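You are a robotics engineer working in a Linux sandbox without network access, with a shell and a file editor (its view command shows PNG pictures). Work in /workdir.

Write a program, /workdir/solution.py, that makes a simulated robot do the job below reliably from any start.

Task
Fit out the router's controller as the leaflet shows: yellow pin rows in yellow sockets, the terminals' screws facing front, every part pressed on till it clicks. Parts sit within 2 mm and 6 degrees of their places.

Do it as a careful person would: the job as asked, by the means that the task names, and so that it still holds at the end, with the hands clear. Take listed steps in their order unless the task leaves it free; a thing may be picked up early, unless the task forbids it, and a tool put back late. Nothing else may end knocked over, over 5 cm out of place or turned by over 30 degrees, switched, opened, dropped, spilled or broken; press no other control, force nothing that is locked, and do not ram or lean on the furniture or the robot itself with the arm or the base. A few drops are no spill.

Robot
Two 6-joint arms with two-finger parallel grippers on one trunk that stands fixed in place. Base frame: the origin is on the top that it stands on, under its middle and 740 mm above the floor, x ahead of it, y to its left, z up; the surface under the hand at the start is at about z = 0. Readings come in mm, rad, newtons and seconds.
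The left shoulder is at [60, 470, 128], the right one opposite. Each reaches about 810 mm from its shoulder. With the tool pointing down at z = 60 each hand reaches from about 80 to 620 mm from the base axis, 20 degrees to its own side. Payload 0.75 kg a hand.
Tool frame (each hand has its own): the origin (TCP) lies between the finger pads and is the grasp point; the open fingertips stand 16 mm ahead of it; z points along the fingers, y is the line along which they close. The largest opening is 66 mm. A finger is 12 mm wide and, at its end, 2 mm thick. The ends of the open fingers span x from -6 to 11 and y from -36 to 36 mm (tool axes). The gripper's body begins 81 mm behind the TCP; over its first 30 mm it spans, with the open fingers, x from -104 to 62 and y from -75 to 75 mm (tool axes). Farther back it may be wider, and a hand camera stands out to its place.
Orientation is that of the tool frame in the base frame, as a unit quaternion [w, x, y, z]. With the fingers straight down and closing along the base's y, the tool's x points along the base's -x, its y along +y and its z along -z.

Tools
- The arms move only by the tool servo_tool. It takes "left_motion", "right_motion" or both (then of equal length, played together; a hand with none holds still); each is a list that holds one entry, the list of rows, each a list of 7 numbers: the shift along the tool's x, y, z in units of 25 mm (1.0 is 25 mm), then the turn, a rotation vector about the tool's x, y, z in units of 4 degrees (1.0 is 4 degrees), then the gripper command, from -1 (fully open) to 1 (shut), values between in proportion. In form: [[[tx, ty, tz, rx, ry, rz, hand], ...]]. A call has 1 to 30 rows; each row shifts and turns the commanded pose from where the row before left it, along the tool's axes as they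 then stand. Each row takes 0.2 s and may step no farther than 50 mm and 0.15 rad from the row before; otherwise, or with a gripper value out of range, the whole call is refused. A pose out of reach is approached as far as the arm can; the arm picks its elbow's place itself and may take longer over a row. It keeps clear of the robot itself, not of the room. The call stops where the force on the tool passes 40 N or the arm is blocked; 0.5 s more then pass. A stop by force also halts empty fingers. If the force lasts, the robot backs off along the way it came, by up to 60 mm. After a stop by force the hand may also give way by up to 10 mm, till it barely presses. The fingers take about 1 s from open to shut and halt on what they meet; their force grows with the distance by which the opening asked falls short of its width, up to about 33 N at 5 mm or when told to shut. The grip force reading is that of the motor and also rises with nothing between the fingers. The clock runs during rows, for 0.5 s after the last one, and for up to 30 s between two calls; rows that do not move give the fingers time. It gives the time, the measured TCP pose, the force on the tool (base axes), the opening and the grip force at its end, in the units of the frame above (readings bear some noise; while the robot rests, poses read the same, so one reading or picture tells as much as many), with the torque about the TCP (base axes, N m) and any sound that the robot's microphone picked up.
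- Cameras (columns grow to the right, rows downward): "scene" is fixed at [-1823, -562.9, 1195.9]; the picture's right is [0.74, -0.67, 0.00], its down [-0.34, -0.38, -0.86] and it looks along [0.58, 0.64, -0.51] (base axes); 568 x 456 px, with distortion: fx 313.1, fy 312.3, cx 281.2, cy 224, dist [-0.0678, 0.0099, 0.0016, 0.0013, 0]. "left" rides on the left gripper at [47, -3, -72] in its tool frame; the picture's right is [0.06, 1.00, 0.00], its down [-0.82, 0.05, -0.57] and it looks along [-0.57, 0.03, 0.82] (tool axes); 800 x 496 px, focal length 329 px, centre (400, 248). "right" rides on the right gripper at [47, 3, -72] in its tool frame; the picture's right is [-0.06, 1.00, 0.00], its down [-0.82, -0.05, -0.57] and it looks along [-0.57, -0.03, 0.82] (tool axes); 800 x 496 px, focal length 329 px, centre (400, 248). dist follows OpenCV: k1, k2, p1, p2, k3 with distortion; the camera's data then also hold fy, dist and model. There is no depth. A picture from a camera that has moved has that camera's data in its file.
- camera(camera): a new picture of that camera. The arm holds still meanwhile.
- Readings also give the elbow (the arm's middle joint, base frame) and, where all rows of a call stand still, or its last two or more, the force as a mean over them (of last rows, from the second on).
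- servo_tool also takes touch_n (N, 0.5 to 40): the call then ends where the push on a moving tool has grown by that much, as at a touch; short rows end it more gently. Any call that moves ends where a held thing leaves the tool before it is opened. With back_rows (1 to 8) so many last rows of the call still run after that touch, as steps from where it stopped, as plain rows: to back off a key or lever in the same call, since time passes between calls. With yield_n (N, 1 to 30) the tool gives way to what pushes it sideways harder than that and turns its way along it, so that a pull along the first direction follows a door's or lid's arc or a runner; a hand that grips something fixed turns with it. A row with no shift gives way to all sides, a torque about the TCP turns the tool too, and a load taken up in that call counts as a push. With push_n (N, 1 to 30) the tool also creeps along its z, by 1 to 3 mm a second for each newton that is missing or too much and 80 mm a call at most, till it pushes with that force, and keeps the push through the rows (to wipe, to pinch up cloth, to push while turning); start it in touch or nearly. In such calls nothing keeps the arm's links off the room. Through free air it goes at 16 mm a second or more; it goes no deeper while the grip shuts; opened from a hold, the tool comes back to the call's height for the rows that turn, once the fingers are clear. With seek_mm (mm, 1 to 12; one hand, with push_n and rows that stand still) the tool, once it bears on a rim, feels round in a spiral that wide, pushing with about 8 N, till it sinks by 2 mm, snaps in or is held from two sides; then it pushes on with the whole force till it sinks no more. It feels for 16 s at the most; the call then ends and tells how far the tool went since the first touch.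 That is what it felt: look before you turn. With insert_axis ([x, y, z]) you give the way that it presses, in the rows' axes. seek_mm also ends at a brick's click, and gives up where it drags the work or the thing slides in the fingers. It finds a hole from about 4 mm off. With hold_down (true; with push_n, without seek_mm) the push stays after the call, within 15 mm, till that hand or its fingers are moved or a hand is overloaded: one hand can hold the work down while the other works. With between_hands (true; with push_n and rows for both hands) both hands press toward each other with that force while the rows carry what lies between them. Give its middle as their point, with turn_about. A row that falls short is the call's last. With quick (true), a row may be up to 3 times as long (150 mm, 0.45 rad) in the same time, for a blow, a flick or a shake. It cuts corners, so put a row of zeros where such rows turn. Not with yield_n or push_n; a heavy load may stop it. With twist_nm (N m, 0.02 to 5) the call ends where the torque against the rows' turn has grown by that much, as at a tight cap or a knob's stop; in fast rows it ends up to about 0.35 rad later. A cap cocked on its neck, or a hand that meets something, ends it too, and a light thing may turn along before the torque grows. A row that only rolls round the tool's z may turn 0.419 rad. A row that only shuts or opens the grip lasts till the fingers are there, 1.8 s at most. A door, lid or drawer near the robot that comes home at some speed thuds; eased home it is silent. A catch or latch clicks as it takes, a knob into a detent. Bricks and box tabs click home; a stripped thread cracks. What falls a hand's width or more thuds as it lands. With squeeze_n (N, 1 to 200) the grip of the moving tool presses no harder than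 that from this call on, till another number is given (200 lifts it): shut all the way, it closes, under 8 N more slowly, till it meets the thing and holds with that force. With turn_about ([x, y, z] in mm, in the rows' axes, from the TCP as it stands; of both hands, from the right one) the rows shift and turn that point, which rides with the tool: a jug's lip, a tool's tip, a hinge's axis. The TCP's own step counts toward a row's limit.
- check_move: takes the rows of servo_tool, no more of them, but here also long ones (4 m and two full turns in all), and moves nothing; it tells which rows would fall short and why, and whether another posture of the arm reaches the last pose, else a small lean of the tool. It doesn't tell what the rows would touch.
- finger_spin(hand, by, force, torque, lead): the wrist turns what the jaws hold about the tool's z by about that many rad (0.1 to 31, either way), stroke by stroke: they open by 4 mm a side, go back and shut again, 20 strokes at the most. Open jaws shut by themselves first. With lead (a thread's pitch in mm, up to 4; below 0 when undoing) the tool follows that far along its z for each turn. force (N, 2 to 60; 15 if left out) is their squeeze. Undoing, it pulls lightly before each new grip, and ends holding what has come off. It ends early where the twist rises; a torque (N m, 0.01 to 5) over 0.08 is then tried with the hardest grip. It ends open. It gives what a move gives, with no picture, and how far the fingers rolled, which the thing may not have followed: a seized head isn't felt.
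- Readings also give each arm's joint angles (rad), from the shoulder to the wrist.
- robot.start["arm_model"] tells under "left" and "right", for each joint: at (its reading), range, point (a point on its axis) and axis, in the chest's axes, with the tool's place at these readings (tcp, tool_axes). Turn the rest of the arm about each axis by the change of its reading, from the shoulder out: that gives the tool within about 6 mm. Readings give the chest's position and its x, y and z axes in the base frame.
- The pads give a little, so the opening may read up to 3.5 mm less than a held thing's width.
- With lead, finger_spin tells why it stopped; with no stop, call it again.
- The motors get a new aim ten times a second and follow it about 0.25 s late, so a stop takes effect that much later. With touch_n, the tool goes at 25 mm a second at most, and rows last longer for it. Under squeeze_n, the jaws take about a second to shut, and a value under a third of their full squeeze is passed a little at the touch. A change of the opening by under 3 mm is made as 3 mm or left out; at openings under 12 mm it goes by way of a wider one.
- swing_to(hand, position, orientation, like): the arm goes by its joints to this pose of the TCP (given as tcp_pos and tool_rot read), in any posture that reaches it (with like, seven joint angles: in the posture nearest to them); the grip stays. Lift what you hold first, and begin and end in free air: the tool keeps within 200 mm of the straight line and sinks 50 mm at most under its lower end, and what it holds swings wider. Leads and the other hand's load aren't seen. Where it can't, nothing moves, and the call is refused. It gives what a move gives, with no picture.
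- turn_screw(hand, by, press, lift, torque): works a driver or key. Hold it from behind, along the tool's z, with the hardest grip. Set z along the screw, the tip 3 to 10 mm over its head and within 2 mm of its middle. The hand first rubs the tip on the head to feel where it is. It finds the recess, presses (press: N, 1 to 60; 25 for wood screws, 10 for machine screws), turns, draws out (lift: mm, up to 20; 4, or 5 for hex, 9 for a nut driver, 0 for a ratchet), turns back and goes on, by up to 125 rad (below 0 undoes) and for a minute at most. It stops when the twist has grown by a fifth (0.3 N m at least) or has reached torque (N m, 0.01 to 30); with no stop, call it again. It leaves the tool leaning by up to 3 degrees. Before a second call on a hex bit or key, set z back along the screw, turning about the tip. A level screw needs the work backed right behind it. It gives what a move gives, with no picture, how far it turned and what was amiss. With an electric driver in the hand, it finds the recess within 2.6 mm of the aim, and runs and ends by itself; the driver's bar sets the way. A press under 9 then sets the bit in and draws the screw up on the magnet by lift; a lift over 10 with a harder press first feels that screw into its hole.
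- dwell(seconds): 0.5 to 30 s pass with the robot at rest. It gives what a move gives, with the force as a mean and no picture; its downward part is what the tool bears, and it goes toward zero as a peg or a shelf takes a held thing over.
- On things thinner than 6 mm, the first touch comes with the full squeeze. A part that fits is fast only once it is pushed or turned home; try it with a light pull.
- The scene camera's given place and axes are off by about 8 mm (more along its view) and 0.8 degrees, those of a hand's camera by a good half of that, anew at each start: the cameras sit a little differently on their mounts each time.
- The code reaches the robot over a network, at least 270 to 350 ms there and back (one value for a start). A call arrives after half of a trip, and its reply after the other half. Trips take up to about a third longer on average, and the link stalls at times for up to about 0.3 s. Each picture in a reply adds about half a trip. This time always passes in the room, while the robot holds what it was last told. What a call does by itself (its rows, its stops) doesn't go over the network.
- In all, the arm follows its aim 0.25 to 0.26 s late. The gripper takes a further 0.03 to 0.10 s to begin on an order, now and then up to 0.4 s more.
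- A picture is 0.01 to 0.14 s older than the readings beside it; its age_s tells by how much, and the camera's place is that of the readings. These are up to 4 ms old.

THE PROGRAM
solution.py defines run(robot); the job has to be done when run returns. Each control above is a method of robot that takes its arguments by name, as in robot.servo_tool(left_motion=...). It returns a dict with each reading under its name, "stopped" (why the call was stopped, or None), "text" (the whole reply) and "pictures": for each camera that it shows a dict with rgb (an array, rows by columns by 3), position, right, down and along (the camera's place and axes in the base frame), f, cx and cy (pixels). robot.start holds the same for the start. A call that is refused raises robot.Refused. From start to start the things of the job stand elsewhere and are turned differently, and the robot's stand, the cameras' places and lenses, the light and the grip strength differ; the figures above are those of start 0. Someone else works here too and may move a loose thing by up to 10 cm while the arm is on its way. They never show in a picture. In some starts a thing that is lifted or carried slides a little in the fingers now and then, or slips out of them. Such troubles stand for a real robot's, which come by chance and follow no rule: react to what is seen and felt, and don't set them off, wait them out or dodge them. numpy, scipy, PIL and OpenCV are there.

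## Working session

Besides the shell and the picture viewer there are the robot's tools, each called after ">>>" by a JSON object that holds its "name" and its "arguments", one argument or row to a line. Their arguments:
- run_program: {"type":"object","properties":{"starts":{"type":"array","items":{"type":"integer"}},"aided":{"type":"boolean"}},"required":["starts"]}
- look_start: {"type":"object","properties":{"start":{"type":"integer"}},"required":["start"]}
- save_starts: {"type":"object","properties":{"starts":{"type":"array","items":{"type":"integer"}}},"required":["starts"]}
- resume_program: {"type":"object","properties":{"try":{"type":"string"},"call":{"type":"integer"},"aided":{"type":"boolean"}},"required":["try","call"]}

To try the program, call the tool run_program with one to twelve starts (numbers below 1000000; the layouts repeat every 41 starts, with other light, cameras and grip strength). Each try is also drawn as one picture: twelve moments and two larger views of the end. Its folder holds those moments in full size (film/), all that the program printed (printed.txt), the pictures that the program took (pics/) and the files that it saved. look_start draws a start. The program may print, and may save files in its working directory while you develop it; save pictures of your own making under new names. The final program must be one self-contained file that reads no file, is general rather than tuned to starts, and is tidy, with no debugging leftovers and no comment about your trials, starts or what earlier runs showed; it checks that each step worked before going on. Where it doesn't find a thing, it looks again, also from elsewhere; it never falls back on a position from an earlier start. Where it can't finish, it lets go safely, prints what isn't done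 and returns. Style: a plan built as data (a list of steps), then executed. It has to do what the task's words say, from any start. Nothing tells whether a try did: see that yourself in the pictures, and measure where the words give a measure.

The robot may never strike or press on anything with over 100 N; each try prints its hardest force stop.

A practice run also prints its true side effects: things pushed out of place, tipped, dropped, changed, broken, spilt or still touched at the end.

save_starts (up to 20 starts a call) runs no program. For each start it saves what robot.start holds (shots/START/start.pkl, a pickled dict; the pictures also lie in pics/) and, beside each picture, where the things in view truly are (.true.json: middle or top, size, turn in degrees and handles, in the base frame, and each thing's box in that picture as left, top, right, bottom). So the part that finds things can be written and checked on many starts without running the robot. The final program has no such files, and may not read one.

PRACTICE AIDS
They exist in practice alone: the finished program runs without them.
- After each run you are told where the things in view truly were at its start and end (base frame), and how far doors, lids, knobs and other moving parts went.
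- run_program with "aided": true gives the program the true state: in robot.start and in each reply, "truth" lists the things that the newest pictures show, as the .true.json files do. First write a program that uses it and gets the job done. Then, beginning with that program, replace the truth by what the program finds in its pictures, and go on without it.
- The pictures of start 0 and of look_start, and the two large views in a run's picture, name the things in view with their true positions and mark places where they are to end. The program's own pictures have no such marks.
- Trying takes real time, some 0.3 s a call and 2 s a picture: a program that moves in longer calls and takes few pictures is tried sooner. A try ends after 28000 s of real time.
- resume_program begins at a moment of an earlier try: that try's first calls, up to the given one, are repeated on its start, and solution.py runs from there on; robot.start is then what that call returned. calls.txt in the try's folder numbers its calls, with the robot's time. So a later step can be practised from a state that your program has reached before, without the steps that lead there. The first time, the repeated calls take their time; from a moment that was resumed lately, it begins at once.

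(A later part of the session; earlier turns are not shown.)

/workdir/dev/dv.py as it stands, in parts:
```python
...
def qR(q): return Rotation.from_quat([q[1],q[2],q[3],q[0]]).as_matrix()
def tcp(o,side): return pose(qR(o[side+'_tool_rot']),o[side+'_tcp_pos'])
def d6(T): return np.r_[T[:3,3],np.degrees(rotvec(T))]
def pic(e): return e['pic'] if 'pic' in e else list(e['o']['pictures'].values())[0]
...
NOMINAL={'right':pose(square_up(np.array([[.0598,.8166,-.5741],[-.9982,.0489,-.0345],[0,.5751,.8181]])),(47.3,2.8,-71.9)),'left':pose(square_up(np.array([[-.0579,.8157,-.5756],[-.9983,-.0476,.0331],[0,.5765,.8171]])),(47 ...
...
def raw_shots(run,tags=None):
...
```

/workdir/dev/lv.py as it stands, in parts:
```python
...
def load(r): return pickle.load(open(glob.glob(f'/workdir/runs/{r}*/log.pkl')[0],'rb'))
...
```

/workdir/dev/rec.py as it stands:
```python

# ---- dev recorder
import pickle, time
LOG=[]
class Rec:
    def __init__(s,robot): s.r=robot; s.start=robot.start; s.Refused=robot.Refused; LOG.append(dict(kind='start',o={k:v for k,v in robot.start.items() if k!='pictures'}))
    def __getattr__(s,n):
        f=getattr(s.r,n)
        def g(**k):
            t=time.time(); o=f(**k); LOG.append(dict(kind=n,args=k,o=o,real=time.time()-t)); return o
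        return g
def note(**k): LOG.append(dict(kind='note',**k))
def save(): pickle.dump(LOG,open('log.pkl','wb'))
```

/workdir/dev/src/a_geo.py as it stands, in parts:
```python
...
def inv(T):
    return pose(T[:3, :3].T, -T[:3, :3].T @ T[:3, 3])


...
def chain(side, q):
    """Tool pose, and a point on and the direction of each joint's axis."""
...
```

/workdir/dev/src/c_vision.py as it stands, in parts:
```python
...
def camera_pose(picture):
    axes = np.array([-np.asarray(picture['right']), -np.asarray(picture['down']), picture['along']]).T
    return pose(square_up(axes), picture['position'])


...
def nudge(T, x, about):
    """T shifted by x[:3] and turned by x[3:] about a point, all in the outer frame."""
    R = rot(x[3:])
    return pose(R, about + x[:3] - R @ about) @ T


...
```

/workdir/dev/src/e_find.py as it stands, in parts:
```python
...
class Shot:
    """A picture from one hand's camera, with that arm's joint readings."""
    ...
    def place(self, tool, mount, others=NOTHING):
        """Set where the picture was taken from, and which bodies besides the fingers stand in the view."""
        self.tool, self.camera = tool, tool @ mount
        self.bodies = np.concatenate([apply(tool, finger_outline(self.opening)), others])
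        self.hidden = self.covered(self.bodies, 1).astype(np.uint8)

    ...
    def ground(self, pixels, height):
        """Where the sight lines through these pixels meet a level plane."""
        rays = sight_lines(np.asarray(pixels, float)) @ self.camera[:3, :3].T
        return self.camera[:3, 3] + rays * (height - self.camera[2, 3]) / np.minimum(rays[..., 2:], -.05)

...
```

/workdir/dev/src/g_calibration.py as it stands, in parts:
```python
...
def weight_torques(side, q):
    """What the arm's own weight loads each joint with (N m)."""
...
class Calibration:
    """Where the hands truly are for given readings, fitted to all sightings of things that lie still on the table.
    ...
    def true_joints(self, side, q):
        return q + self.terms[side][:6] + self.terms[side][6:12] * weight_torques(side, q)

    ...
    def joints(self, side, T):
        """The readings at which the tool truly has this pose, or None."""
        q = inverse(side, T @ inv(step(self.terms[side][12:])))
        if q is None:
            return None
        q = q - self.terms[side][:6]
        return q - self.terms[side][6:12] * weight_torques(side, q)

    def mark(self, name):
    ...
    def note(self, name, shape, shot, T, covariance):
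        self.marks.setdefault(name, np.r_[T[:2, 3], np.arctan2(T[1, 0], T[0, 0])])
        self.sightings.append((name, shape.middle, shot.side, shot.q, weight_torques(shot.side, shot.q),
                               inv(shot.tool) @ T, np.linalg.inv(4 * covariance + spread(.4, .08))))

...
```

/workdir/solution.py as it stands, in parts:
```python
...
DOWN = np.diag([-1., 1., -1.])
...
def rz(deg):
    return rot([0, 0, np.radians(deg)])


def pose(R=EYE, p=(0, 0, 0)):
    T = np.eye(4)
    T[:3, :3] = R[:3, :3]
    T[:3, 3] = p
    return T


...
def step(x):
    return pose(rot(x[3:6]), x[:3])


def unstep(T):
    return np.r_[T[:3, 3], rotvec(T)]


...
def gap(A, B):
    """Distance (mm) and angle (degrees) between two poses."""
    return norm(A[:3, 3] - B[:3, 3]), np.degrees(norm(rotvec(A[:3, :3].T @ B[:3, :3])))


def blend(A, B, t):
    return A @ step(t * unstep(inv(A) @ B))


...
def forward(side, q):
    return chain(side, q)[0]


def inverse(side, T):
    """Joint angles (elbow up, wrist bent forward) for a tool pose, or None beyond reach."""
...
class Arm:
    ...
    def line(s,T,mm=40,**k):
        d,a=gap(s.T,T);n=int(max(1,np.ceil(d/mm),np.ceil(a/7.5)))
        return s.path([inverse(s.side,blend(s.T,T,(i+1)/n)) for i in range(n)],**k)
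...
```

```bash
cd /workdir/dev; sed -i '/DEBUG(near, score/d' src/h_scene.py; cat > t25.py <<'E'
from dv import *
for s in (0,2,3):
  L=load(f'007_start{s}');D={'left':[],'right':[]}
  for a,b in zip(L,L[1:]):
    if b['kind']=='note' and 'cmd' in b and a['kind']=='servo_tool' and not a['o']['stopped']:
        side=b['side'];o=a['o'];T,P,A=chain(side,b['q']);J=np.c_[np.cross(A,T[:3,3]-P)/1000,A]
        D[side].append(np.r_[b['cmd']-b['q'],J@np.r_[o[side+'_force'],o[side+'_moment']]])
  for side,d in D.items():
    d=np.array(d);r=[]
    for j in range(6):
        c=np.polyfit(d[:,j],d[:,6+j],1);r.append(f'{c[0]:.0f}/{c[1]:.2f} ({np.std(np.polyval(c,d[:,j])-d[:,6+j]):.2f} of {d[:,6+j].std():.2f})')
    print(s,side,len(d),' '.join(r))
print([e['o']['text'] for e in L if e['kind']=='servo_tool'][3][:900])
E
python3 t25.py
```

```text
0 left 36 -16/0.10 (0.21 of 0.22) -29/-0.34 (0.75 of 0.88) -218/-1.23 (1.26 of 2.03) -18/0.03 (0.15 of 0.16) -27/-0.11 (1.24 of 1.25) -2/0.01 (0.03 of 0.03)
0 right 21 -12/0.01 (0.24 of 0.25) -17/0.00 (0.70 of 0.73) -252/-1.40 (1.03 of 2.21) 2/0.04 (0.18 of 0.18) -55/0.26 (1.30 of 1.35) -2/-0.01 (0.03 of 0.03)
2 left 30 -33/0.06 (0.22 of 0.27) -14/-0.07 (1.07 of 1.09) -241/-1.23 (1.12 of 2.71) -4/0.03 (0.13 of 0.13) 25/0.19 (1.53 of 1.53) -3/0.00 (0.03 of 0.03)
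2 right 21 -11/0.01 (0.23 of 0.23) -15/-0.05 (0.81 of 0.84) -258/-1.35 (1.34 of 2.47) -5/0.01 (0.15 of 0.15) -99/-0.22 (1.33 of 1.48) -2/0.01 (0.02 of 0.03)
3 left 38 -16/0.03 (0.22 of 0.23) -30/-0.19 (0.85 of 0.92) -248/-1.52 (1.30 of 2.33) -2/0.02 (0.10 of 0.10) 12/0.18 (1.23 of 1.23) -2/-0.01 (0.03 of 0.03)
3 right 18 -14/-0.00 (0.22 of 0.23) -4/-0.02 (0.67 of 0.67) -280/-1.01 (1.65 of 2.48) -4/0.05 (0.11 of 0.11) -156/-0.00 (1.20 of 1.45) -2/0.00 (0.02 of 0.02)
time: 14.5
left_tcp_pos: [261.9, 169.1, 244.8]
left_tool_rot: [-0.007, 0.644, 0.765, 0.004]
left_force: [-4.0, 8.3, -5.3]
left_moment: [0.1, 0.04, -0.03]
left_opening: 66.0
left_grip_force: 0.2
left_joint angles: [0.981, 0.023, 0.0, 1.489, -0.003, 1.646, -0.421]
left_elbow: [97.1, 415.0, 427.1]
right_tcp_pos: [289.6, -21.9, 232.4]
right_tool_rot: [-0.003, 0.0, 1.0, -0.005]
right_force: [2.3, 2.4, 1.4]
right_moment: [-0.05, 0.06, 0.03]
right_opening: 66.0
right_grip_force: 0.1
right_joint angles: [1.098, 0.609, 0.0, 0.649, 0.0, 1.895, 1.096]
right_elbow: [161.0, -274.0, 340.1]
left joints allow a turn about the tool's z of: [2.618, -3.316]
chest position: [-0.1, -0.2, 127.9]
chest axes: [[1.0, 0.0, 0.0], [0.0, 1.0, 0.0], [0.0, 0.0, 1.0]]
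```

```bash
cd /workdir/runs; ls; grep -h -i -A0 "out of reach\|would meet" */printed.txt | cut -c1-400 | sort | uniq -c | sort -rn | head -8; cd ../dev; cat > t26.py <<'E'
from dv import *
for s in (0,2,3,4,5,6):
    sc,S,truth=raw_shots(f'007_start{s}',['survey']);sh=S[0];sc.place(sh);g=sh.image[:,380:420].mean(1);col=(g[:,0]-g[:,2]);v=np.argmax(np.abs(col[106:-4]-col[102:-8]))+104
    L=load(f'007_start{s}');far=[(t['name'],t['centre'],t['size']) for e in L if e['kind']=='camera' for t in e['o']['truth'] if abs(t['centre'][1])>490]
    print(s,sh.ground(np.array([400,v]),0).round(),sorted(set(map(str,far)))[:6])
E
python3 t26.py
```

```text
002_start1
003_start1
004_start1
005_start1
006_start1
007_start0
007_start2
007_start3
007_start4
007_start5
007_start6
008_start1
009_start1
      1 left hand out of reach, approached as far as the arm can: row 1 (row 1: the arm would meet the robot's body; short by 5.0 mm and 0.105 rad)
      1 left hand out of reach, approached as far as the arm can: row 1 (row 1: the arm would meet the robot's body; short by 27.0 mm and 0.035 rad)
      1 --
0 [665. 295.   0.] ["('heel post', [285.0, -630.0, 31.0], [18.0, 18.0, 42.0])", "('rest button', [175.0, -608.0, 21.0], [16.0, 16.0, 22.0])", "('rest button', [175.0, -660.0, 21.0], [16.0, 16.0, 22.0])", "('rest button', [175.0, -712.0, 21.0], [16.0, 16.0, 22.0])", "('stop pin', [230.0, -608.0, 26.0], [12.0, 12.0, 36.0])", "('stop pin', [230.0, -660.0, 26.0], [12.0, 12.0, 36.0])"]
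2 [688. 303.   0.] []
3 [430. 280.   0.] ["('heel post', [335.0, -580.0, 31.0], [18.0, 18.0, 42.0])", "('heel post', [335.0, -640.0, 31.0], [18.0, 18.0, 42.0])", "('rest button', [225.0, -558.0, 21.0], [16.0, 16.0, 22.0])", "('rest button', [225.0, -610.0, 21.0], [16.0, 16.0, 22.0])", "('rest button', [225.0, -662.0, 21.0], [16.0, 16.0, 22.0])", "('stop pin', [280.0, -558.0, 26.0], [12.0, 12.0, 36.0])"]
4 [703. 308.   0.] ["('heel post', [335.0, -630.0, 31.0], [18.0, 18.0, 42.0])", "('heel post', [335.0, -690.0, 31.0], [18.0, 18.0, 42.0])", "('rest button', [225.0, -608.0, 21.0], [16.0, 16.0, 22.0])", "('rest button', [225.0, -660.0, 21.0], [16.0, 16.0, 22.0])", "('stop pin', [280.0, -608.0, 26.0], [12.0, 12.0, 36.0])", "('stop pin', [280.0, -660.0, 26.0], [12.0, 12.0, 36.0])"]
5 [726. 300.   0.] ["('heel post', [385.0, -680.0, 31.0], [18.0, 18.0, 42.0])", "('rest button', [275.0, -658.0, 21.0], [16.0, 16.0, 22.0])", "('rest button', [275.0, -710.0, 21.0], [16.0, 16.0, 22.0])", "('rest button', [275.0, -762.0, 21.0], [16.0, 16.0, 22.0])", "('stop pin', [330.0, -658.0, 26.0], [12.0, 12.0, 36.0])", "('stop pin', [330.0, -762.0, 26.0], [12.0, 12.0, 36.0])"]
6 [408. 284.   0.] ["('clamping leaflet', [584.0, -810.0, 133.0], [420.0, 193.0, 265.0])", "('heel post', [385.0, -530.0, 31.0], [18.0, 18.0, 42.0])", "('heel post', [385.0, -590.0, 31.0], [18.0, 18.0, 42.0])", "('rest button', [275.0, -508.0, 21.0], [16.0, 16.0, 22.0])", "('rest button', [275.0, -560.0, 21.0], [16.0, 16.0, 22.0])", "('rest button', [275.0, -612.0, 21.0], [16.0, 16.0, 22.0])"]
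```

```bash
cd /workdir/dev; cat > t27.py <<'E'
from dv import *
np.set_printoptions(precision=6)
L=load('007_start0');e=[e for e in L if e['kind']=='servo_tool'][3]['o'];print({k:v for k,v in e.items() if k.startswith('left') or k in('pictures','stopped')})
c=[e for e in L if e['kind']=='camera'][3];print({k:v for k,v in pic(c).items() if k!='rgb'});print(c['o'].keys(),c['o']['text'][:300])
st=pickle.load(open('/workdir/shots/0/start.pkl','rb'));print(st.keys());print({k:v for k,v in st['pictures']['left'].items() if k!='rgb'})
for s in range(0,20,4):
  st=pickle.load(open(f'/workdir/shots/{s}/start.pkl','rb'));print(s,*[d6(inv(NOMINAL[x])@inv(tcp(st,x))@camera_pose(st['pictures'][x])).round(2) for x in ('left','right')])
print(c['o']['truth'][:2])
E
python3 t27.py
```

```text
{'stopped': None, 'left_tcp_pos': [259.3, 169.4, 246.1], 'left_tool_rot': [-0.004, 0.643, 0.766, 0.0], 'left_force': [-4.7, 7.7, -4.1], 'left_moment': [0.3, 0.09, -0.04], 'left_opening': 66.0, 'left_grip_force': 0.0, 'left_joint angles': [0.984, 0.012, 0.0, 1.497, 0.002, 1.642, -0.412], 'left_elbow': [94.9, 417.9, 427.0], "left joints allow a turn about the tool's z of": [2.618, -3.316], 'pictures': {}}
{'position': array([259.5, 328.1, 328. ]), 'right': array([ 0.5493, -0.8356, -0.0084]), 'down': array([-0.6828, -0.4545,  0.5721]), 'along': array([-0.4819, -0.3085, -0.8202]), 'f': 329.2, 'cx': 400.0, 'cy': 248.0, 'age_s': 0.049}
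dict_keys(['stopped', 'text', 'taken', 'truth', 'pictures']) taken
dict_keys(['stopped', 'text', 'time', 'left_tcp_pos', 'left_tool_rot', 'left_force', 'left_moment', 'left_opening', 'left_grip_force', 'left_joint angles', 'left_elbow', 'right_tcp_pos', 'right_tool_rot', 'right_force', 'right_moment', 'right_opening', 'right_grip_force', 'right_joint angles', 'right_elbow', 'chest position', 'chest axes', 'pictures', 'arm_model'])
{'position': array([297.9, 485.1, 342.8]), 'right': array([-0.06  ,  0.9982, -0.0013]), 'down': array([0.8209, 0.0501, 0.5688]), 'along': array([ 0.5678,  0.033 , -0.8225]), 'f': 329.2, 'cx': 400.0, 'cy': 248.0, 'age_s': 0.02}
0 [-0.35 -0.2  -0.12 -0.19 -0.09 -0.08] [-0.25  0.13  0.01  0.02 -0.03 -0.04]
4 [-0.27 -0.13  0.05 -0.21  0.01 -0.06] [-0.09 -0.09 -0.01 -0.08  0.07  0.04]
8 [ 0.45  0.38  0.04 -0.15 -0.18 -0.09] [ 0.09  0.04 -0.34 -0.13  0.    0.01]
12 [-0.15 -0.37  0.33 -0.23 -0.07 -0.09] [ 0.21 -0.12  0.15  0.01  0.03  0.02]
16 [-0.2  -0.09  0.37 -0.06 -0.02 -0.09] [ 0.13  0.01 -0.19  0.13  0.1   0.02]
[{'name': 'stepper driver', 'centre': [301.0, 189.0, 17.0], 'size': [15.0, 20.0, 22.0], 'yaw': 155.0, 'tilt': 100, 'foot_top_z': [8.0, 27.0]}, {'name': 'stepper driver', 'centre': [213.0, 148.0, 17.0], 'size': [15.0, 20.0, 22.0], 'yaw': -86.0, 'tilt': 100, 'foot_top_z': [8.0, 27.0]}]
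```

```bash
cd /workdir/dev; cat > t27.py <<'E'
from dv import *
for s in (0,2,3,4,5,6):
  L=load(f'007_start{s}')
  for x in ('left','right'):
    D=np.array([d6(inv(tcp(e['last'],x))@camera_pose(pic(e))@inv(NOMINAL[x])) for e in L if e['kind']=='camera' and e['side']==x]);print(s,x,len(D),np.median(D,0),D.std(0))
E
python3 t27.py
```

```text
0 left 26 [ 0.71  0.29  0.23  0.01  0.14 -0.1 ] [0.44 0.36 0.76 0.06 0.07 0.11]
0 right 16 [-0.   -0.11  0.11  0.03 -0.    0.01] [0.53 0.44 0.64 0.06 0.05 0.11]
2 left 22 [ 0.13  0.59  0.18 -0.02  0.08 -0.2 ] [0.43 0.34 0.78 0.06 0.06 0.09]
2 right 16 [ 0.25 -0.15  0.06  0.03  0.02 -0.06] [0.55 0.35 0.49 0.07 0.09 0.12]
3 left 27 [ 0.5   0.04  0.26 -0.07  0.04 -0.17] [0.52 0.25 0.67 0.07 0.08 0.07]
3 right 14 [ 0.3   0.15  0.19  0.08 -0.01 -0.05] [0.61 0.31 0.43 0.08 0.1  0.1 ]
4 left 22 [ 0.34  0.43  0.37  0.04  0.1  -0.13] [0.82 0.25 0.61 0.05 0.07 0.09]
4 right 20 [ 0.28 -0.34  0.15  0.06  0.06  0.01] [0.47 0.24 0.65 0.06 0.07 0.09]
5 left 20 [ 0.65  0.53  0.28 -0.07  0.06 -0.11] [0.37 0.29 0.69 0.07 0.09 0.08]
5 right 22 [-0.11 -0.15  0.12  0.04 -0.07 -0.05] [0.44 0.36 0.65 0.07 0.09 0.07]
6 left 28 [ 0.52 -0.07  0.19  0.05  0.03 -0.15] [0.48 0.28 0.65 0.1  0.1  0.09]
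6 right 10 [ 0.35  0.21  0.29  0.07  0.08 -0.  ] [0.56 0.19 0.35 0.08 0.06 0.08]
```

```bash
cd /workdir/dev; cat > src/i_arm.py <<'E'


# ---------------------------------------------------------------- the arms

LEAD = np.array([0, -4.5, -1.5, 0, 0, 0]) * 1e-3
BAND = np.array([3.5, 17, 10.5, 5, 5, 4]) * 1e-3
SIGNS = {'left': np.array([-1, 1, 1, -1, 1, -1]), 'right': np.ones(6)}
WIDEST = 66.


class Trouble(Exception):
    """A step did not work out."""


def eased(rows):
    """Shares of a way that takes so many rows at full speed, starting and ending gently."""
    count = int(np.ceil(rows)) + 2
    speed = np.minimum(np.minimum(np.arange(1, count + 1) / 2, np.arange(count, 0, -1) ** 1.5 / 6), 1)
    return np.cumsum(speed) / speed.sum()


class Arm:
    """One arm: its joint readings q, the aim that its motors were given, and the part that it holds.

    A joint at rest stays put while its aim is within BAND of q + LEAD, so moves lead by that much and then let up.
    """

    def __init__(self, robot, side, calibration):
        self.robot, self.side, self.calibration = robot, side, calibration
        self.q = self.opening = self.part = self.hold = None
        self.read(robot.start)
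        self.aim, self.sure, self.width = self.q, False, WIDEST
        self.mount = inv(forward(side, self.q)) @ camera_pose(robot.start['pictures'][side])

    @property
    def tool(self):
        return self.calibration.tool(self.side, self.q)

    def read(self, reply):
        turn = Rotation.from_quat(np.roll(reply[self.side + '_tool_rot'], -1)).as_matrix()
        self.q = inverse(self.side, pose(turn, reply[self.side + '_tcp_pos']))
        self.opening = reply[self.side + '_opening']

    def shoot(self):
        picture = self.robot.camera(camera=self.side)['pictures'][self.side]
        self.q = inverse(self.side, camera_pose(picture) @ inv(self.mount))
        return Shot(self.side, self.q, self.opening, picture['rgb'][::-1, ::-1])

    def settle(self):
        """In free air, make the motors' aim known again."""
        aim = self.q + LEAD
        T = forward(self.side, aim)
        self.read(self.robot.swing_to(hand=self.side, position=T[:3, 3].tolist(),
                                      orientation=np.roll(Rotation.from_matrix(T[:3, :3]).as_quat(), 1).tolist(),
                                      like=np.insert(aim * SIGNS[self.side], 2, 0).tolist()))
        self.aim, self.sure = aim, True

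    def send(self, aims, **options):
        rows, T = [], forward(self.side, self.aim)
        for aim in aims:
            goal = forward(self.side, aim)
            mm, deg = gap(T, goal)
            for left in range(int(max(mm / 49, deg / 8.4)) + 1, 0, -1):
                x = unstep(inv(T) @ goal) / left
                rows.append(np.r_[x[:3] / 25, np.degrees(x[3:]) / 4, 1 - 2 * self.width / WIDEST].tolist())
                T = T @ step(x)
        for first in range(0, len(rows), 30):
            reply = self.robot.servo_tool(**{self.side + '_motion': [rows[first:first + 30]]}, **options)
            self.read(reply)
            if reply['stopped'] or any('out of reach' in key for key in reply):
                self.aim, self.sure = self.q + LEAD, False
                if not options:
                    raise Trouble(f'the {self.side} arm was held up')
                return reply
        self.aim = aims[-1]
        return reply

    def follow(self, way, wait=1, scale=1.):
        """Go through joint readings, one for each row."""
        aims, before, lead = [], self.q, np.zeros(6)
        for q in way:
            moved = np.abs(q - before) > 4e-4
            lead, before = np.where(moved, scale * BAND * np.sign(q - before), lead), np.where(moved, q, before)
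            aims.append(q + LEAD + lead)
        return self.send(aims + aims[-1:] * wait + [way[-1] + LEAD])

    def sweep(self, goal):
        """Go to these readings with all joints turning evenly."""
        poses = [forward(self.side, q) for q in np.linspace(self.q, goal, 9)]
        mm, deg = 8 * np.max([gap(a, b) for a, b in zip(poses, poses[1:])], 0)
        self.follow([self.q + t * (goal - self.q) for t in eased(max(mm / 44, deg / 7.8))])

    def slide(self, T, pace=12., **k):
        """Bring the tool to a pose in a straight line."""
        here = self.tool
        mm, deg = gap(here, T)
        way = [self.calibration.joints(self.side, blend(here, T, t)) for t in eased(max(mm / pace, deg / 6))]
        if any(q is None for q in way):
            raise Trouble(f'the {self.side} arm does not reach')
        self.follow(way, **k)

    def grip(self, width):
        self.width = float(np.clip(width, 0, WIDEST))
        return self.send([self.aim])
E
sed -i 's/        q = q - self.terms\[side\]\[:6\]\n//' src/g_calibration.py
python3 - <<'E'
s=open('/workdir/dev/src/g_calibration.py').read()
s=s.replace("""        q = q - self.terms[side][:6]
        return q - self.terms[side][6:12] * weight_torques(side, q)
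""","""        reading = q
        for _ in range(3):
            reading = reading + q - self.true_joints(side, reading)
        return reading
""")
open('/workdir/dev/src/g_calibration.py','w').write(s)
E
cat > mk.sh <<'E'
#!/bin/bash
# mk.sh experiment.py : sources + recorder + experiment
cd /workdir/dev; cat src/[a-w]_*.py rec.py "$@" > ../solution.py; python3 -m py_compile ../solution.py && wc -l ../solution.py; rm -rf ../__pycache__
E
chmod +x mk.sh
cat > e3.py <<'E'
def DEBUG(*a): pass
def run(robot):
    robot=Rec(robot);cal=Calibration();rng=np.random.default_rng(int(abs(robot.start['left_tcp_pos'][0])*10))
    try:
        for side,sg in (('left',1),('right',-1)):
            A=Arm(robot,side,cal);A.settle();P=pose(rz(rng.choice([0,-90*sg]))@DOWN,(250,sg*30,130));A.sweep(cal.joints(side,pose(DOWN,(250,sg*250,250))));A.sweep(cal.joints(side,P))
            for i in range(45):
                wait=[0,1,3][i%3];size=rng.choice([1,2,4,10]);T=nudge(A.tool,np.r_[rng.normal(size=3)*size-.1*(A.tool[:3,3]-P[:3,3]),rng.normal(size=3)*.002*size],A.tool[:3,3])
                q0=A.q;A.slide(T,wait=wait);q1=A.q
                if i%2==0: A.shoot()
                note(side=side,q0=q0,want=cal.joints(side,T),q1=q1,q2=A.q,wait=wait,size=size,pic=None,shot=i%2==0)
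                for e in LOG[-3:]:
                    if e['kind']=='camera': e['o']={}
            A.sweep(cal.joints(side,pose(DOWN,(250,sg*380,250))))
    finally: save()
E
./mk.sh e3.py
```

```text
1169 ../solution.py
```

>>> {"name": "run_program", "arguments": {
  "starts": [1,2,3,4]
}}

```text
start 1: the program crashed; ended at 83 s after 55 calls; force stops 0; side effects: none; picture: runs/010_start1/film.png
truly, at the start (base frame, mm): stepper driver middle [318.0, 17.0, 7.0], turned 100.0 degrees; processor module middle [324.0, 157.0, 18.0], turned -39.0 degrees; fuse middle [299.0, 301.0, 2.0], turned 44.0 degrees; motor terminal middle [322.0, 105.0, 21.0], turned -117.0 degrees; cover middle [97.0, -255.0, 8.0], turned 147.0 degrees; fan middle [319.0, -274.0, 14.0], turned -85.0 degrees; speed knob middle [400.0, -179.0, 9.0], turned -1.0 degrees; controller leaflet middle [550.0, -163.0, 133.0], turned -86.0 degrees
truly, at the end (base frame, mm): stepper driver middle [318.0, 17.0, 7.0], turned 100.0 degrees; processor module middle [324.0, 157.0, 18.0], turned -39.0 degrees; relay middle [140.0, -16.0, 8.0], turned 28.0 degrees; motor terminal middle [276.0, 134.0, 21.0], turned -81.0 degrees; motor terminal middle [322.0, 105.0, 21.0], turned -117.0 degrees; power terminal middle [238.0, -32.0, 16.0], turned -121.0 degrees; cover middle [97.0, -255.0, 8.0], turned 147.0 degrees; fan middle [319.0, -274.0, 14.0], turned -85.0 degrees; speed knob middle [400.0, -179.0, 9.0], turned -1.0 degrees; controller leaflet middle [550.0, -163.0, 133.0], turned -86.0 degrees
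Traceback (most recent call last):
  File "solution.py", line 1163, in run
    q0=A.q;A.slide(T,wait=wait);q1=A.q
           ~~~~~~~^^^^^^^^^^^^^
  File "solution.py", line 1137, in slide
    self.follow(way, **k)
    ~~~~~~~~~~~^^^^^^^^^^
  File "solution.py", line 1122, in follow
    return self.send(aims + aims[-1:] * wait + [way[-1] + LEAD])
           ~~~~~~~~~^^^^^^^^^^^^^^^^^^^^^^^^^^^^^^^^^^^^^^^^^^^^
  File "solution.py", line 1110, in send
    raise Trouble(f'the {self.side} arm was held up')
<run_path>.Trouble: the left arm was held up

start 2: the program crashed; ended at 76 s after 49 calls; force stops 1, the hardest at 40 N; side effects: none; picture: runs/010_start2/film.png
truly, at the start (base frame, mm): stepper driver middle [303.0, 145.0, 17.0], turned 0.0 degrees; stepper driver middle [375.0, 198.0, 7.0], turned 176.0 degrees; stepper driver middle [395.0, 157.0, 11.0], turned -150.0 degrees; processor module middle [140.0, 141.0, 8.0], turned -131.0 degrees; motor terminal middle [303.0, 105.0, 21.0], turned -83.0 degrees; motor terminal middle [257.0, 193.0, 21.0], turned -65.0 degrees; motor terminal middle [231.0, 137.0, 21.0], turned -60.0 degrees; cover middle [223.0, -286.0, 8.0], turned 7.0 degrees; fan middle [396.0, -263.0, 14.0], turned 132.0 degrees; controller leaflet middle [560.0, -71.0, 133.0], turned -88.0 degrees
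truly, at the end (base frame, mm): stepper driver middle [303.0, 145.0, 17.0], turned 0.0 degrees; stepper driver middle [395.0, 157.0, 11.0], turned -150.0 degrees; processor module middle [140.0, 141.0, 8.0], turned -131.0 degrees; motor terminal middle [303.0, 105.0, 21.0], turned -83.0 degrees; motor terminal middle [257.0, 193.0, 21.0], turned -65.0 degrees; motor terminal middle [231.0, 137.0, 21.0], turned -60.0 degrees; cover middle [223.0, -286.0, 8.0], turned 7.0 degrees; fan middle [396.0, -263.0, 14.0], turned 132.0 degrees; controller leaflet middle [560.0, -71.0, 133.0], turned -88.0 degrees
Traceback (most recent call last):
  File "solution.py", line 1163, in run
    q0=A.q;A.slide(T,wait=wait);q1=A.q
           ~~~~~~~^^^^^^^^^^^^^
  File "solution.py", line 1137, in slide
    self.follow(way, **k)
    ~~~~~~~~~~~^^^^^^^^^^
  File "solution.py", line 1122, in follow
    return self.send(aims + aims[-1:] * wait + [way[-1] + LEAD])
           ~~~~~~~~~^^^^^^^^^^^^^^^^^^^^^^^^^^^^^^^^^^^^^^^^^^^^
  File "solution.py", line 1110, in send
    raise Trouble(f'the {self.side} arm was held up')
<run_path>.Trouble: the left arm was held up

start 3: the program crashed; ended at 6 s after 3 calls; force stops 0; side effects: none; picture: runs/010_start3/film.png
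truly, at the start (base frame, mm): stepper driver middle [435.0, 281.0, 11.0], turned 23.0 degrees; processor module middle [345.0, 264.0, 18.0], turned 5.0 degrees; relay middle [417.0, 310.0, 8.0], turned -107.0 degrees; fuse middle [318.0, 354.0, 2.0], turned 91.0 degrees; motor terminal middle [254.0, 245.0, 21.0], turned -123.0 degrees; motor terminal middle [310.0, 208.0, 21.0], turned -85.0 degrees; motor terminal middle [268.0, 198.0, 21.0], turned -89.0 degrees; cover middle [184.0, -283.0, 8.0], turned -137.0 degrees; fan middle [364.0, -118.0, 14.0], turned 148.0 degrees; speed knob middle [319.0, -379.0, 9.0], turned -51.0 degrees; controller leaflet middle [528.0, 5.0, 133.0], turned -89.0 degrees
truly, at the end (base frame, mm): stepper driver middle [435.0, 281.0, 11.0], turned 23.0 degrees; processor module middle [345.0, 264.0, 18.0], turned 5.0 degrees; relay middle [417.0, 310.0, 8.0], turned -107.0 degrees; motor terminal middle [254.0, 245.0, 21.0], turned -123.0 degrees; motor terminal middle [310.0, 208.0, 21.0], turned -85.0 degrees; motor terminal middle [268.0, 198.0, 21.0], turned -89.0 degrees; cover middle [184.0, -283.0, 8.0], turned -137.0 degrees; fan middle [364.0, -118.0, 14.0], turned 148.0 degrees; speed knob middle [319.0, -379.0, 9.0], turned -51.0 degrees; controller leaflet middle [528.0, 5.0, 133.0], turned -89.0 degrees
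Traceback (most recent call last):
  File "solution.py", line 1160, in run
    A=Arm(robot,side,cal);A.settle();P=pose(rz(rng.choice([0,-90*sg]))@DOWN,(250,sg*30,130));A.sweep(cal.joints(side,pose(DOWN,(250,sg*250,250))));A.sweep(cal.joints(side,P))
                                                                                                                                                   ~~~~~~~^^^^^^^^^^^^^^^^^^^^
  File "solution.py", line 1128, in sweep
    self.follow([self.q + t * (goal - self.q) for t in eased(max(mm / 44, deg / 7.8))])
    ~~~~~~~~~~~^^^^^^^^^^^^^^^^^^^^^^^^^^^^^^^^^^^^^^^^^^^^^^^^^^^^^^^^^^^^^^^^^^^^^^^^
  File "solution.py", line 1122, in follow
    return self.send(aims + aims[-1:] * wait + [way[-1] + LEAD])
           ~~~~~~~~~^^^^^^^^^^^^^^^^^^^^^^^^^^^^^^^^^^^^^^^^^^^^
  File "solution.py", line 1110, in send
    raise Trouble(f'the {self.side} arm was held up')
<run_path>.Trouble: the left arm was held up

start 4: the program crashed; ended at 5 s after 3 calls; force stops 0; side effects: none; picture: runs/010_start4/film.png
truly, at the start (base frame, mm): stepper driver middle [423.0, -96.0, 11.0], turned 53.0 degrees; processor module middle [198.0, 355.0, 8.0], turned 166.0 degrees; fuse middle [395.0, -185.0, 2.0], turned 91.0 degrees; motor terminal middle [255.0, 159.0, 21.0], turned -69.0 degrees; motor terminal middle [240.0, 233.0, 21.0], turned -60.0 degrees; motor terminal middle [298.0, 156.0, 21.0], turned -66.0 degrees; power terminal middle [238.0, -47.0, 16.0], turned 127.0 degrees; cover middle [81.0, -170.0, 8.0], turned 147.0 degrees; fan middle [258.0, -272.0, 14.0], turned 131.0 degrees; speed knob middle [423.0, -320.0, 9.0], turned -128.0 degrees; controller leaflet middle [559.0, -33.0, 133.0], turned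 -96.0 degrees
truly, at the end (base frame, mm): stepper driver middle [423.0, -96.0, 11.0], turned 53.0 degrees; processor module middle [198.0, 355.0, 8.0], turned 166.0 degrees; fuse middle [395.0, -185.0, 2.0], turned 91.0 degrees; motor terminal middle [255.0, 159.0, 21.0], turned -69.0 degrees; motor terminal middle [240.0, 233.0, 21.0], turned -60.0 degrees; motor terminal middle [298.0, 156.0, 21.0], turned -66.0 degrees; power terminal middle [238.0, -47.0, 16.0], turned 127.0 degrees; cover middle [81.0, -170.0, 8.0], turned 147.0 degrees; fan middle [258.0, -272.0, 14.0], turned 131.0 degrees; speed knob middle [423.0, -320.0, 9.0], turned -128.0 degrees; controller leaflet middle [559.0, -33.0, 133.0], turned -96.0 degrees
Traceback (most recent call last):
  File "solution.py", line 1160, in run
    A=Arm(robot,side,cal);A.settle();P=pose(rz(rng.choice([0,-90*sg]))@DOWN,(250,sg*30,130));A.sweep(cal.joints(side,pose(DOWN,(250,sg*250,250))));A.sweep(cal.joints(side,P))
                                                                                                                                                   ~~~~~~~^^^^^^^^^^^^^^^^^^^^
  File "solution.py", line 1128, in sweep
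    self.follow([self.q + t * (goal - self.q) for t in eased(max(mm / 44, deg / 7.8))])
    ~~~~~~~~~~~^^^^^^^^^^^^^^^^^^^^^^^^^^^^^^^^^^^^^^^^^^^^^^^^^^^^^^^^^^^^^^^^^^^^^^^^
  File "solution.py", line 1122, in follow
    return self.send(aims + aims[-1:] * wait + [way[-1] + LEAD])
           ~~~~~~~~~^^^^^^^^^^^^^^^^^^^^^^^^^^^^^^^^^^^^^^^^^^^^
  File "solution.py", line 1110, in send
    raise Trouble(f'the {self.side} arm was held up')
<run_path>.Trouble: the left arm was held up
```

```bash
cd /workdir/dev; cat > t28.py <<'E'
from dv import *
for s in (1,2,3,4):
    L=load(f'010_start{s}');e=[e for e in L if e['kind']=='servo_tool'][-1];o=e['o'];print(s,o['stopped'],[(k,v) for k,v in o.items() if 'reach' in k],o['left_tcp_pos'],o['left_joint angles'],o['left_force'],len(e['args']['left_motion'][0]))
    N=[e for e in L if e['kind']=='note']
    for n in N[:40:2]:
        print('  ',n['wait'],n['size'],((n['want']-n['q0'])*1e3).round(),((n['q1']-n['want'])*1e3).round(),((n['q2']-n['q1'])*1e3).round(),(forward('left',n['q1'])[:3,3]-forward('left',n['want'])[:3,3]).round(1))
E
python3 t28.py
```

```text
1 None [('left hand out of reach, approached as far as the arm can', 'row 2 (row 2: joint 5 at its end (1 is at the shoulder); short by 4.0 mm and 0.0 rad)')] [233.0, 53.3, 44.6] [1.225, 1.042, 0.0, 0.658, -0.134, 2.192, -0.412] [-6.1, 18.5, 0.8] 5
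   0 4 [ -3. -14.   5.   5.   9.  -1.] [-2. 13.  6.  4. -1. -5.] [ 1.  1. -2. -1.  2.  2.] [-0.7  1.3 -8. ]
   3 2 [  6. -10.  -0.  -1.   9.   7.] [ 1. 10.  1.  1.  1. -2.] [ 1.  1. -2. -0.  1.  2.] [ 0.2  0.7 -4.9]
   1 10 [-39. -18.  63.  33. -31. -70.] [ 0. 18.  9.  1. -5.  0.] [ 1.  0. -2.  0.  2.  2.] [ -0.6   2.  -10.5]
   0 2 [  3.   2. -21.  -4.  18.   4.] [-0. 21. -0. -2.  4.  0.] [ 1.  0. -1.  1.  0.  2.] [-1.1  1.4 -9.7]
   3 10 [-24. -66. 104.  33. -45. -26.] [-1. 20.  7.  2. -1.  2.] [ 1.  0. -1. -1.  1.  1.] [ -1.4   3.  -10.9]
   1 1 [  3.  -5. -22.   2.  24.   6.] [-2.  3.  8.  1. -8. -6.] [ 1.  2. -5. -1.  4.  3.] [-1.   0.6 -3.8]
   0 10 [ 24. -20.  45.  31. -17.  -3.] [-2. 20.  3.  3.  2. -2.] [ 1.  0. -2. -1.  1.  1.] [-1.   2.3 -9.4]
   3 10 [ 11.   8. -53.  -7.  24. -16.] [-2. 19.  4.  0. -1. -2.] [ 2. -0. -2. -2.  1.  2.] [-1.8  1.7 -9.4]
   1 4 [  8.   1. -24.  -4.  20.  13.] [-1. 16.  6. -1. -4. -1.] [ 1. -0. -1.  1.  1.  2.] [-1.5  1.7 -9. ]
   0 1 [-10.   4. -40.  -3.  41.  -4.] [ 0. 17.  8. -4.  0.  2.] [ 1. -1.  0.  2. -1.  2.] [-2.2  3.  -9.7]
   3 10 [  10.   57. -168.  -33.  114.    3.] [-1. 14. 11. -1. -4.  0.] [ 0.  3. -6.  0.  4.  2.] [-1.7  2.1 -9.1]
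   1 10 [-25. -40.  74.  21. -43.  -2.] [-3. 30.  3.  0. -4. -5.] [ 1.  2. -4. -0.  3.  2.] [ -2.2   1.7 -15.1]
   0 2 [ -5.   7. -36.  -3.  33.  -6.] [ 5. 15.  1.  5. -0. -6.] [ 1.  2. -4.  1.  3.  2.] [ 2.   2.7 -7.1]
   3 1 [ -6.  15. -60.   5.  46.   3.] [ 1. 20.  3.  4. -0. -3.] [ 2.  1. -3. -1.  2.  3.] [ 0.   2.7 -9.6]
   1 4 [  9.  -5. -17.   2.  30.  15.] [-2.  5.  7.  1. -3. -1.] [ 1. -0.  0. -1. -1.  2.] [-1.   1.2 -3.9]
   0 2 [ -1.  13. -50.   4.  41.   5.] [-1. 14.  6.  0.  1.  0.] [ 1. -0. -0.  0. -1.  1.] [-1.5  2.1 -7.2]
   3 10 [ -1.  -7. -28.  -7.  45.   3.] [-1.  7. 11.  0. -6. -2.] [ 1.  2. -5.  1.  3.  1.] [-1.   1.4 -6. ]
2 stopped in row 4 (left hand): the force on the tool passed its limit at 40 N (the readings are from after the stop); the commanded pose is now the measured one [] [287.1, 57.7, 33.4] [1.1, 0.92, 0.0, 0.838, -0.079, 1.902, 0.993] [-8.1, 17.8, 0.6] 5
   0 4 [-11.  -4. -24.  -6.  29. -20.] [ 3.  4.  7. -3. -3.  3.] [-0. -1.  2. -0. -4.  1.] [ 0.1  1.2 -4.1]
   3 1 [-4.  1. -1.  2.  1. -1.] [-1. 19. -1. -1.  2. -3.] [ 0. -2.  4. -1. -6.  1.] [-0.6  0.1 -8.7]
   1 10 [-23.  11. -50.  -5.  28.   6.] [-1. 15.  1. -3.  4. -1.] [ 0. -2.  4.  0. -5.  2.] [-1.2  0.7 -7.4]
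   0 4 [ 7.  6. -6. -7.  5. 13.] [ 0. 18. -1. -1.  6.  3.] [-0. -2.  4.  2. -8.  1.] [-0.6  1.2 -8.3]
   3 1 [-0. -5. -2.  2.  4.  4.] [ 1.  5.  1.  3. -3.  3.] [-0. -1.  2. -1. -2.  0.] [ 0.9  0.3 -2.7]
   1 4 [  7.   7. -16.  10.  12.   8.] [ 3. 17.  3. -1.  5. -1.] [-0. -2.  5. -1. -5.  2.] [ 0.4  2.6 -8.5]
   0 1 [ -1. -15.   9.  -2.   5.  -1.] [ 0. 15. 16. -2. -4.  1.] [-1. -2.  4.  0. -4. -0.] [ -1.8   3.3 -11.3]
   3 1 [  1.   5. -34.  -2.  30.   0.] [ 0. 20. -2. -1.  2. -0.] [-1. -1.  3.  0. -4. -0.] [-0.4  0.7 -8.5]
   1 10 [ -5. -36.  34.  29.   9. -17.] [-1. 28.  5. -0.  0. -3.] [-0. -1.  1. -1. -2.  0.] [ -1.5   2.6 -13.8]
   0 4 [  1.  15. -42.   2.  15.   5.] [ 1. 11. 11.  1. -6.  1.] [-1.  0.  2. -0. -3. -1.] [-0.5  2.2 -8.1]
   3 10 [-30. -23.  59.  15. -33. -44.] [ 5. 18.  2.  4. -4. -1.] [-1. -1.  1. -0. -2.  1.] [ 2.2  2.4 -8.8]
   1 1 [  2.  11. -47.  -1.  37.   7.] [ 0. 17.  3. -2. -2. -1.] [-0. -0.  2. -1. -4.  1.] [-1.   1.6 -8.5]
   0 1 [ -1.  -0. -26.  -1.  24.   1.] [ 1. -0.  7. -3. -7.  4.] [-0.  0.  1. -0. -3.  2.] [-0.5  0.3 -2. ]
   3 10 [ 44.  36. -62.  30.  32.  79.] [ 1. 17.  8. -3. -7. -3.] [-0. -1.  2. -1. -2.  2.] [-0.9  1.6 -9.9]
   1 10 [ 19.  48. -85.  -8.  61.  32.] [-3. 22. -2. -7.  1.  5.] [-0. -2.  3. -1. -4.  0.] [ -3.3   0.2 -10.2]
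3 None [('left hand out of reach, approached as far as the arm can', 'row 6 (row 6: the arm would meet the other arm; short by 23.0 mm and 0.0 rad)')] [277.8, 105.7, 179.1] [1.04, 0.23, 0.0, 1.433, -0.019, 1.484, 1.082] [-3.0, 33.8, 3.5] 11
4 None [('left hand out of reach, approached as far as the arm can', 'row 6 (row 6: the arm would meet the other arm; short by 31.0 mm and 0.0 rad)')] [275.7, 109.1, 181.3] [1.04, 0.218, 0.0, 1.443, -0.016, 1.489, 1.068] [-4.4, 28.5, 2.0] 11
```

```bash
cd /workdir/dev; cat > t28.py <<'E'
from dv import *
for s in (1,2):
    L=load(f'010_start{s}');print(L[0]['o']['left_tcp_pos'],L[1]['args'],L[1]['o']['left_tcp_pos'],L[1]['o']['time']);print(L[1]['o']['text'][:200].split('\n')[:3])
    a=L[1]['args'];T=pose(qR(a['orientation']),a['position'])
    for e in [e for e in L[2:] if e['kind']=='servo_tool'][:9]:
        r=np.array(e['args']['left_motion'][0]);Ts=[]
        for x in r: T=T@step(np.r_[x[:3]*25,np.radians(4*x[3:6])]);Ts.append(inverse('left',T))
        q=inverse('left',tcp(e['o'],'left'));print(len(r),((Ts[-2]-q)*1e3).round(),((Ts[-1]-q)*1e3).round())
L=load('007_start2');n=0
for a,b in zip(L,L[1:]):
    if b['kind']=='note' and 'cmd' in b and b['side']=='left' and n<8: print(((b['cmd']-b['q'])*1e3).round(),b['q']);n+=1
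print([(e['args'],e['o']['left_tcp_pos']) for e in L if e['kind']=='swing_to'][:1])
E
python3 t28.py
```

```text
[360.4, 213.0, 234.5] {'hand': 'left', 'position': [360.23979974374237, 213.1369984911452, 236.7248324085212], 'orientation': [-0.0027179834129300614, 0.001000603424734441, 0.9999936994012364, 0.002052441663701327], 'like': [0.7074880057711377, 0.12538321122648874, 0.0, 1.3841129029402799, 0.0004074199980875274, 1.6388961486287987, 0.705513128827066]} [360.1, 212.6, 234.0] 0.9
['time: 0.9', 'left_tcp_pos: [360.1, 212.6, 234.0]', 'left_tool_rot: [-0.005, 0.001, 1.0, 0.003]']
7 [ -5. -26.   2.   3.  -3.  -3.] [-1. -9. -8. -2.  2.  1.]
16 [ -2.   2. -23.  -1.   1.   3.] [  1. -15. -13.   4.   6.  -1.]
4 [ -1. -34.   3.   1.   6.   1.] [  2. -17.  -8.  -4.   1.   5.]
5 [ 1. -9. -9.  3.  2. -6.] [  1. -26.   2.  -2.  -3.  -2.]
7 [  3. -31.  -2.  -6.   4.   6.] [ -1. -14.  -2.  -1.  -1.   2.]
4 [  4. -28.   2.  -0.  -4.   5.] [  1. -11.  -8.  -0.   1.   1.]
6 [ -4. -39.   0.   4.  -0.  -4.] [ -0. -22. -10.  -1.   5.  -0.]
7 [ -2.  -7. -17.  -3.   7.   5.] [  2. -24.  -6.   2.   2.   1.]
4 [  4.  -9. -12.  -3.   1.   4.] [  0. -26.  -1.   2.  -4.  -0.]
[323.4, 145.3, 271.2] {'hand': 'left', 'position': [323.11724254527735, 145.64816933594446, 273.5170469999929], 'orientation': [-0.002106367774353531, 0.0010017290265006815, 0.9999958802680142, 0.0016730812161910534], 'like': [0.8887049467437772, 0.22777036754855082, 0.0, 1.1191237452325815, 0.0011864289726768052, 1.799952816100916, 0.8869679503300472]} [323.3, 145.2, 271.1] 0.9
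['time: 0.9', 'left_tcp_pos: [323.3, 145.2, 271.1]', 'left_tool_rot: [-0.004, 0.001, 1.0, 0.004]']
8 [  1. -28.   2.   6.  -7.  -3.] [ -3. -11.  -8.   1.  -2.  -7.]
11 [ -5.  -3. -14.   4.  -6. -11.] [ -2. -20.  -3.  -1.  -1.  -7.]
4 [ -6. -26. -19.  -2.   8.  -7.] [-3. -9. -9.  3.  3. -3.]
6 [  3. -40. -18.  -4.   9.   3.] [ -1. -23.  -7.   1.   4.  -1.]
7 [ -3.  -7. -11.   6.   3.  -1.] [  1. -24.  -1.   1.  -2.   3.]
4 [  2.  -0. -20.  -2.   4.  -4.] [ -2. -17. -10.   3.  -1.   0.]
6 [ -3.  -3. -13.  -2.   1.   5.] [  1. -20.  -3.   3.  -4.   1.]
7 [ -6.  -4. -13.   3.   3.  -3.] [ -3. -21.  -2.  -2.  -2.   1.]
4 [  3.  -5. -11.  -4.  -1.   1.] [ -0. -22.  -1.   1.  -6.  -3.]
[ -4. -37.  12.   3. -11.  -5.] [-0.74 -0.09  1.51  0.    1.74 -0.74]
[-13. -31.   8.  -7.   1. -14.] [-1.   -0.31  1.74 -0.12  1.8  -1.02]
[  4. -24.   2.  -2.  -4.   8.] [-0.82 -0.41  1.88  0.01  1.68  1.8 ]
[ -3.   0. -15.  -3.  -7.  -7.] [-0.98  0.02  1.5   0.    1.65  0.42]
[ -2.  -2. -12.  -3.  -6.  -3.] [-0.98  0.02  1.49  0.    1.65  0.41]
[ -2.  -2. -11.  -2.  -4.  -3.] [-0.98  0.02  1.49  0.    1.64  0.41]
[-2. -4. -9. -1. -2. -3.] [-0.98  0.02  1.49 -0.    1.64  0.41]
[ 11. -28.   6.  -2.   1.  -1.] [-0.4  -0.38  1.79  0.    1.75 -0.39]
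[({'hand': 'left', 'position': [430.0, 280.0, 280.0], 'orientation': [np.float64(0.0), np.float64(0.0), np.float64(1.0), np.float64(0.0)], 'like': [0.47439988279190737, 0.22285157548873288, 0.0, 1.1039326615921008, -0.0, 1.8148084165089595, 0.4743998827919074]}, [429.4, 278.1, 272.4])]
```

```bash
cd /workdir/dev; cat > t29.py <<'E'
from dv import *
for run in ['005_start1','006_start1']+[f'007_start{s}' for s in (0,2,3,4,5,6)]:
  try: L=load(run)
  except Exception as e: continue
  for side in ('left','right'):
    D=[];T=None
    for e in L:
        if e['kind']=='swing_to' and e['args']['hand']==side: a=e['args'];T=pose(qR(a['orientation']),a['position']);qp=inverse(side,tcp(e['o'],side))
        if e['kind']=='servo_tool' and side+'_motion' in e['args'] and T is not None:
            if e['o']['stopped'] or any('reach' in k for k in e['o']): T=None;continue
            Q=[inverse(side,T)]
            for x in np.array(e['args'][side+'_motion'][0]): T=T@step(np.r_[x[:3]*25,np.radians(4*x[3:6])]);Q.append(inverse(side,T))
            q=inverse(side,tcp(e['o'],side));d=Q[-1]-Q[-2];ok=(np.abs(q-qp)>.02)&(np.sign(d)==np.sign(q-qp));qp=q
            D.append([Q[-1]-q,np.sign(d)*ok,weight_torques(side,q)])
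    D=np.array(D)
    if len(D)<8: continue
    r=[]
    for j in range(6):
        m=D[:,1,j]!=0;X=np.c_[D[m,1,j],np.ones(m.sum())]
        if j in(1,2): X=np.c_[D[m,1,j],D[m,2,j]]
        c=np.linalg.lstsq(X,D[m,0,j]*1e3,rcond=None)[0];r.append(f'{c[0]:.1f} {c[1]:.1f} ({np.std(X@c-D[m,0,j]*1e3):.1f})')
    print(run[2:],side[0],len(D),' | '.join(r),D[:,2,1:3].mean(0))
E
python3 t29.py
```

```text
7_start0 l 9 4.9 1.9 (1.5) | 15.2 -2.7 (5.6) | 9.3 -3.0 (3.5) | 2.1 -3.6 (0.0) | 4.6 -1.4 (5.3) | 6.6 2.3 (1.1) [3.31 3.37]
7_start0 r 21 4.5 0.5 (3.6) | 15.4 -3.2 (5.6) | 7.5 -2.6 (4.9) | 3.2 -0.8 (0.7) | 6.2 1.5 (4.1) | 5.4 -2.3 (3.7) [3.37 3.25]
7_start2 l 30 4.3 1.2 (3.0) | 19.6 -3.5 (3.3) | 10.9 -2.4 (4.8) | 2.5 -4.1 (0.0) | 5.8 -0.3 (3.9) | 5.9 -2.0 (3.2) [4.81 3.21]
7_start2 r 21 3.1 1.4 (3.0) | 14.8 -3.7 (3.3) | 7.6 -1.7 (3.9) | 5.4 1.1 (0.6) | 6.1 0.3 (4.3) | 7.2 1.7 (4.5) [4.01 3.23]
7_start3 l 38 2.1 -1.4 (2.4) | 15.2 -3.0 (3.2) | 7.7 -2.6 (3.5) | 3.0 1.9 (3.4) | 6.8 1.6 (3.5) | 5.6 -1.6 (3.0) [4.22 3.15]
7_start3 r 18 3.7 -1.4 (2.3) | 17.3 -3.3 (3.7) | 8.6 -2.1 (3.2) | 3.8 4.3 (0.0) | 5.1 1.7 (3.5) | 6.1 -2.2 (3.5) [3.67 3.27]
7_start4 l 30 6.3 0.8 (4.4) | 16.8 -3.8 (3.1) | 9.7 -1.9 (3.4) | 1.8 -3.3 (0.0) | 6.0 0.4 (2.9) | 8.3 -0.4 (5.1) [3.41 3.18]
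7_start4 r 27 4.0 -0.1 (3.5) | 18.6 -3.3 (3.8) | 9.9 -2.0 (4.1) | 4.4 -0.4 (2.4) | 5.7 -0.1 (3.7) | 4.9 -0.2 (5.1) [4.48 3.23]
7_start5 l 27 2.7 -1.2 (2.8) | 16.7 -2.7 (3.4) | 7.9 -2.0 (3.9) | 4.8 1.8 (0.0) | 6.4 -3.7 (4.8) | 6.4 -1.8 (3.9) [5.2  3.26]
7_start5 r 30 4.5 0.6 (3.1) | 16.3 -3.5 (3.2) | 11.1 -1.8 (3.3) | 2.9 2.1 (1.7) | 6.4 -1.3 (3.8) | 6.1 -2.3 (4.3) [4.52 3.21]
7_start6 l 39 2.3 -0.6 (2.1) | 16.9 -3.1 (2.6) | 8.8 -2.5 (2.9) | 4.5 1.4 (4.2) | 6.9 0.4 (3.6) | 6.7 -1.5 (4.0) [4.32 3.16]
7_start6 r 12 3.7 1.9 (2.2) | 16.8 -3.8 (2.1) | 7.6 -1.5 (3.0) | 3.7 3.4 (0.0) | 4.5 -0.1 (2.5) | 5.7 0.7 (2.1) [3.65 3.33]
```

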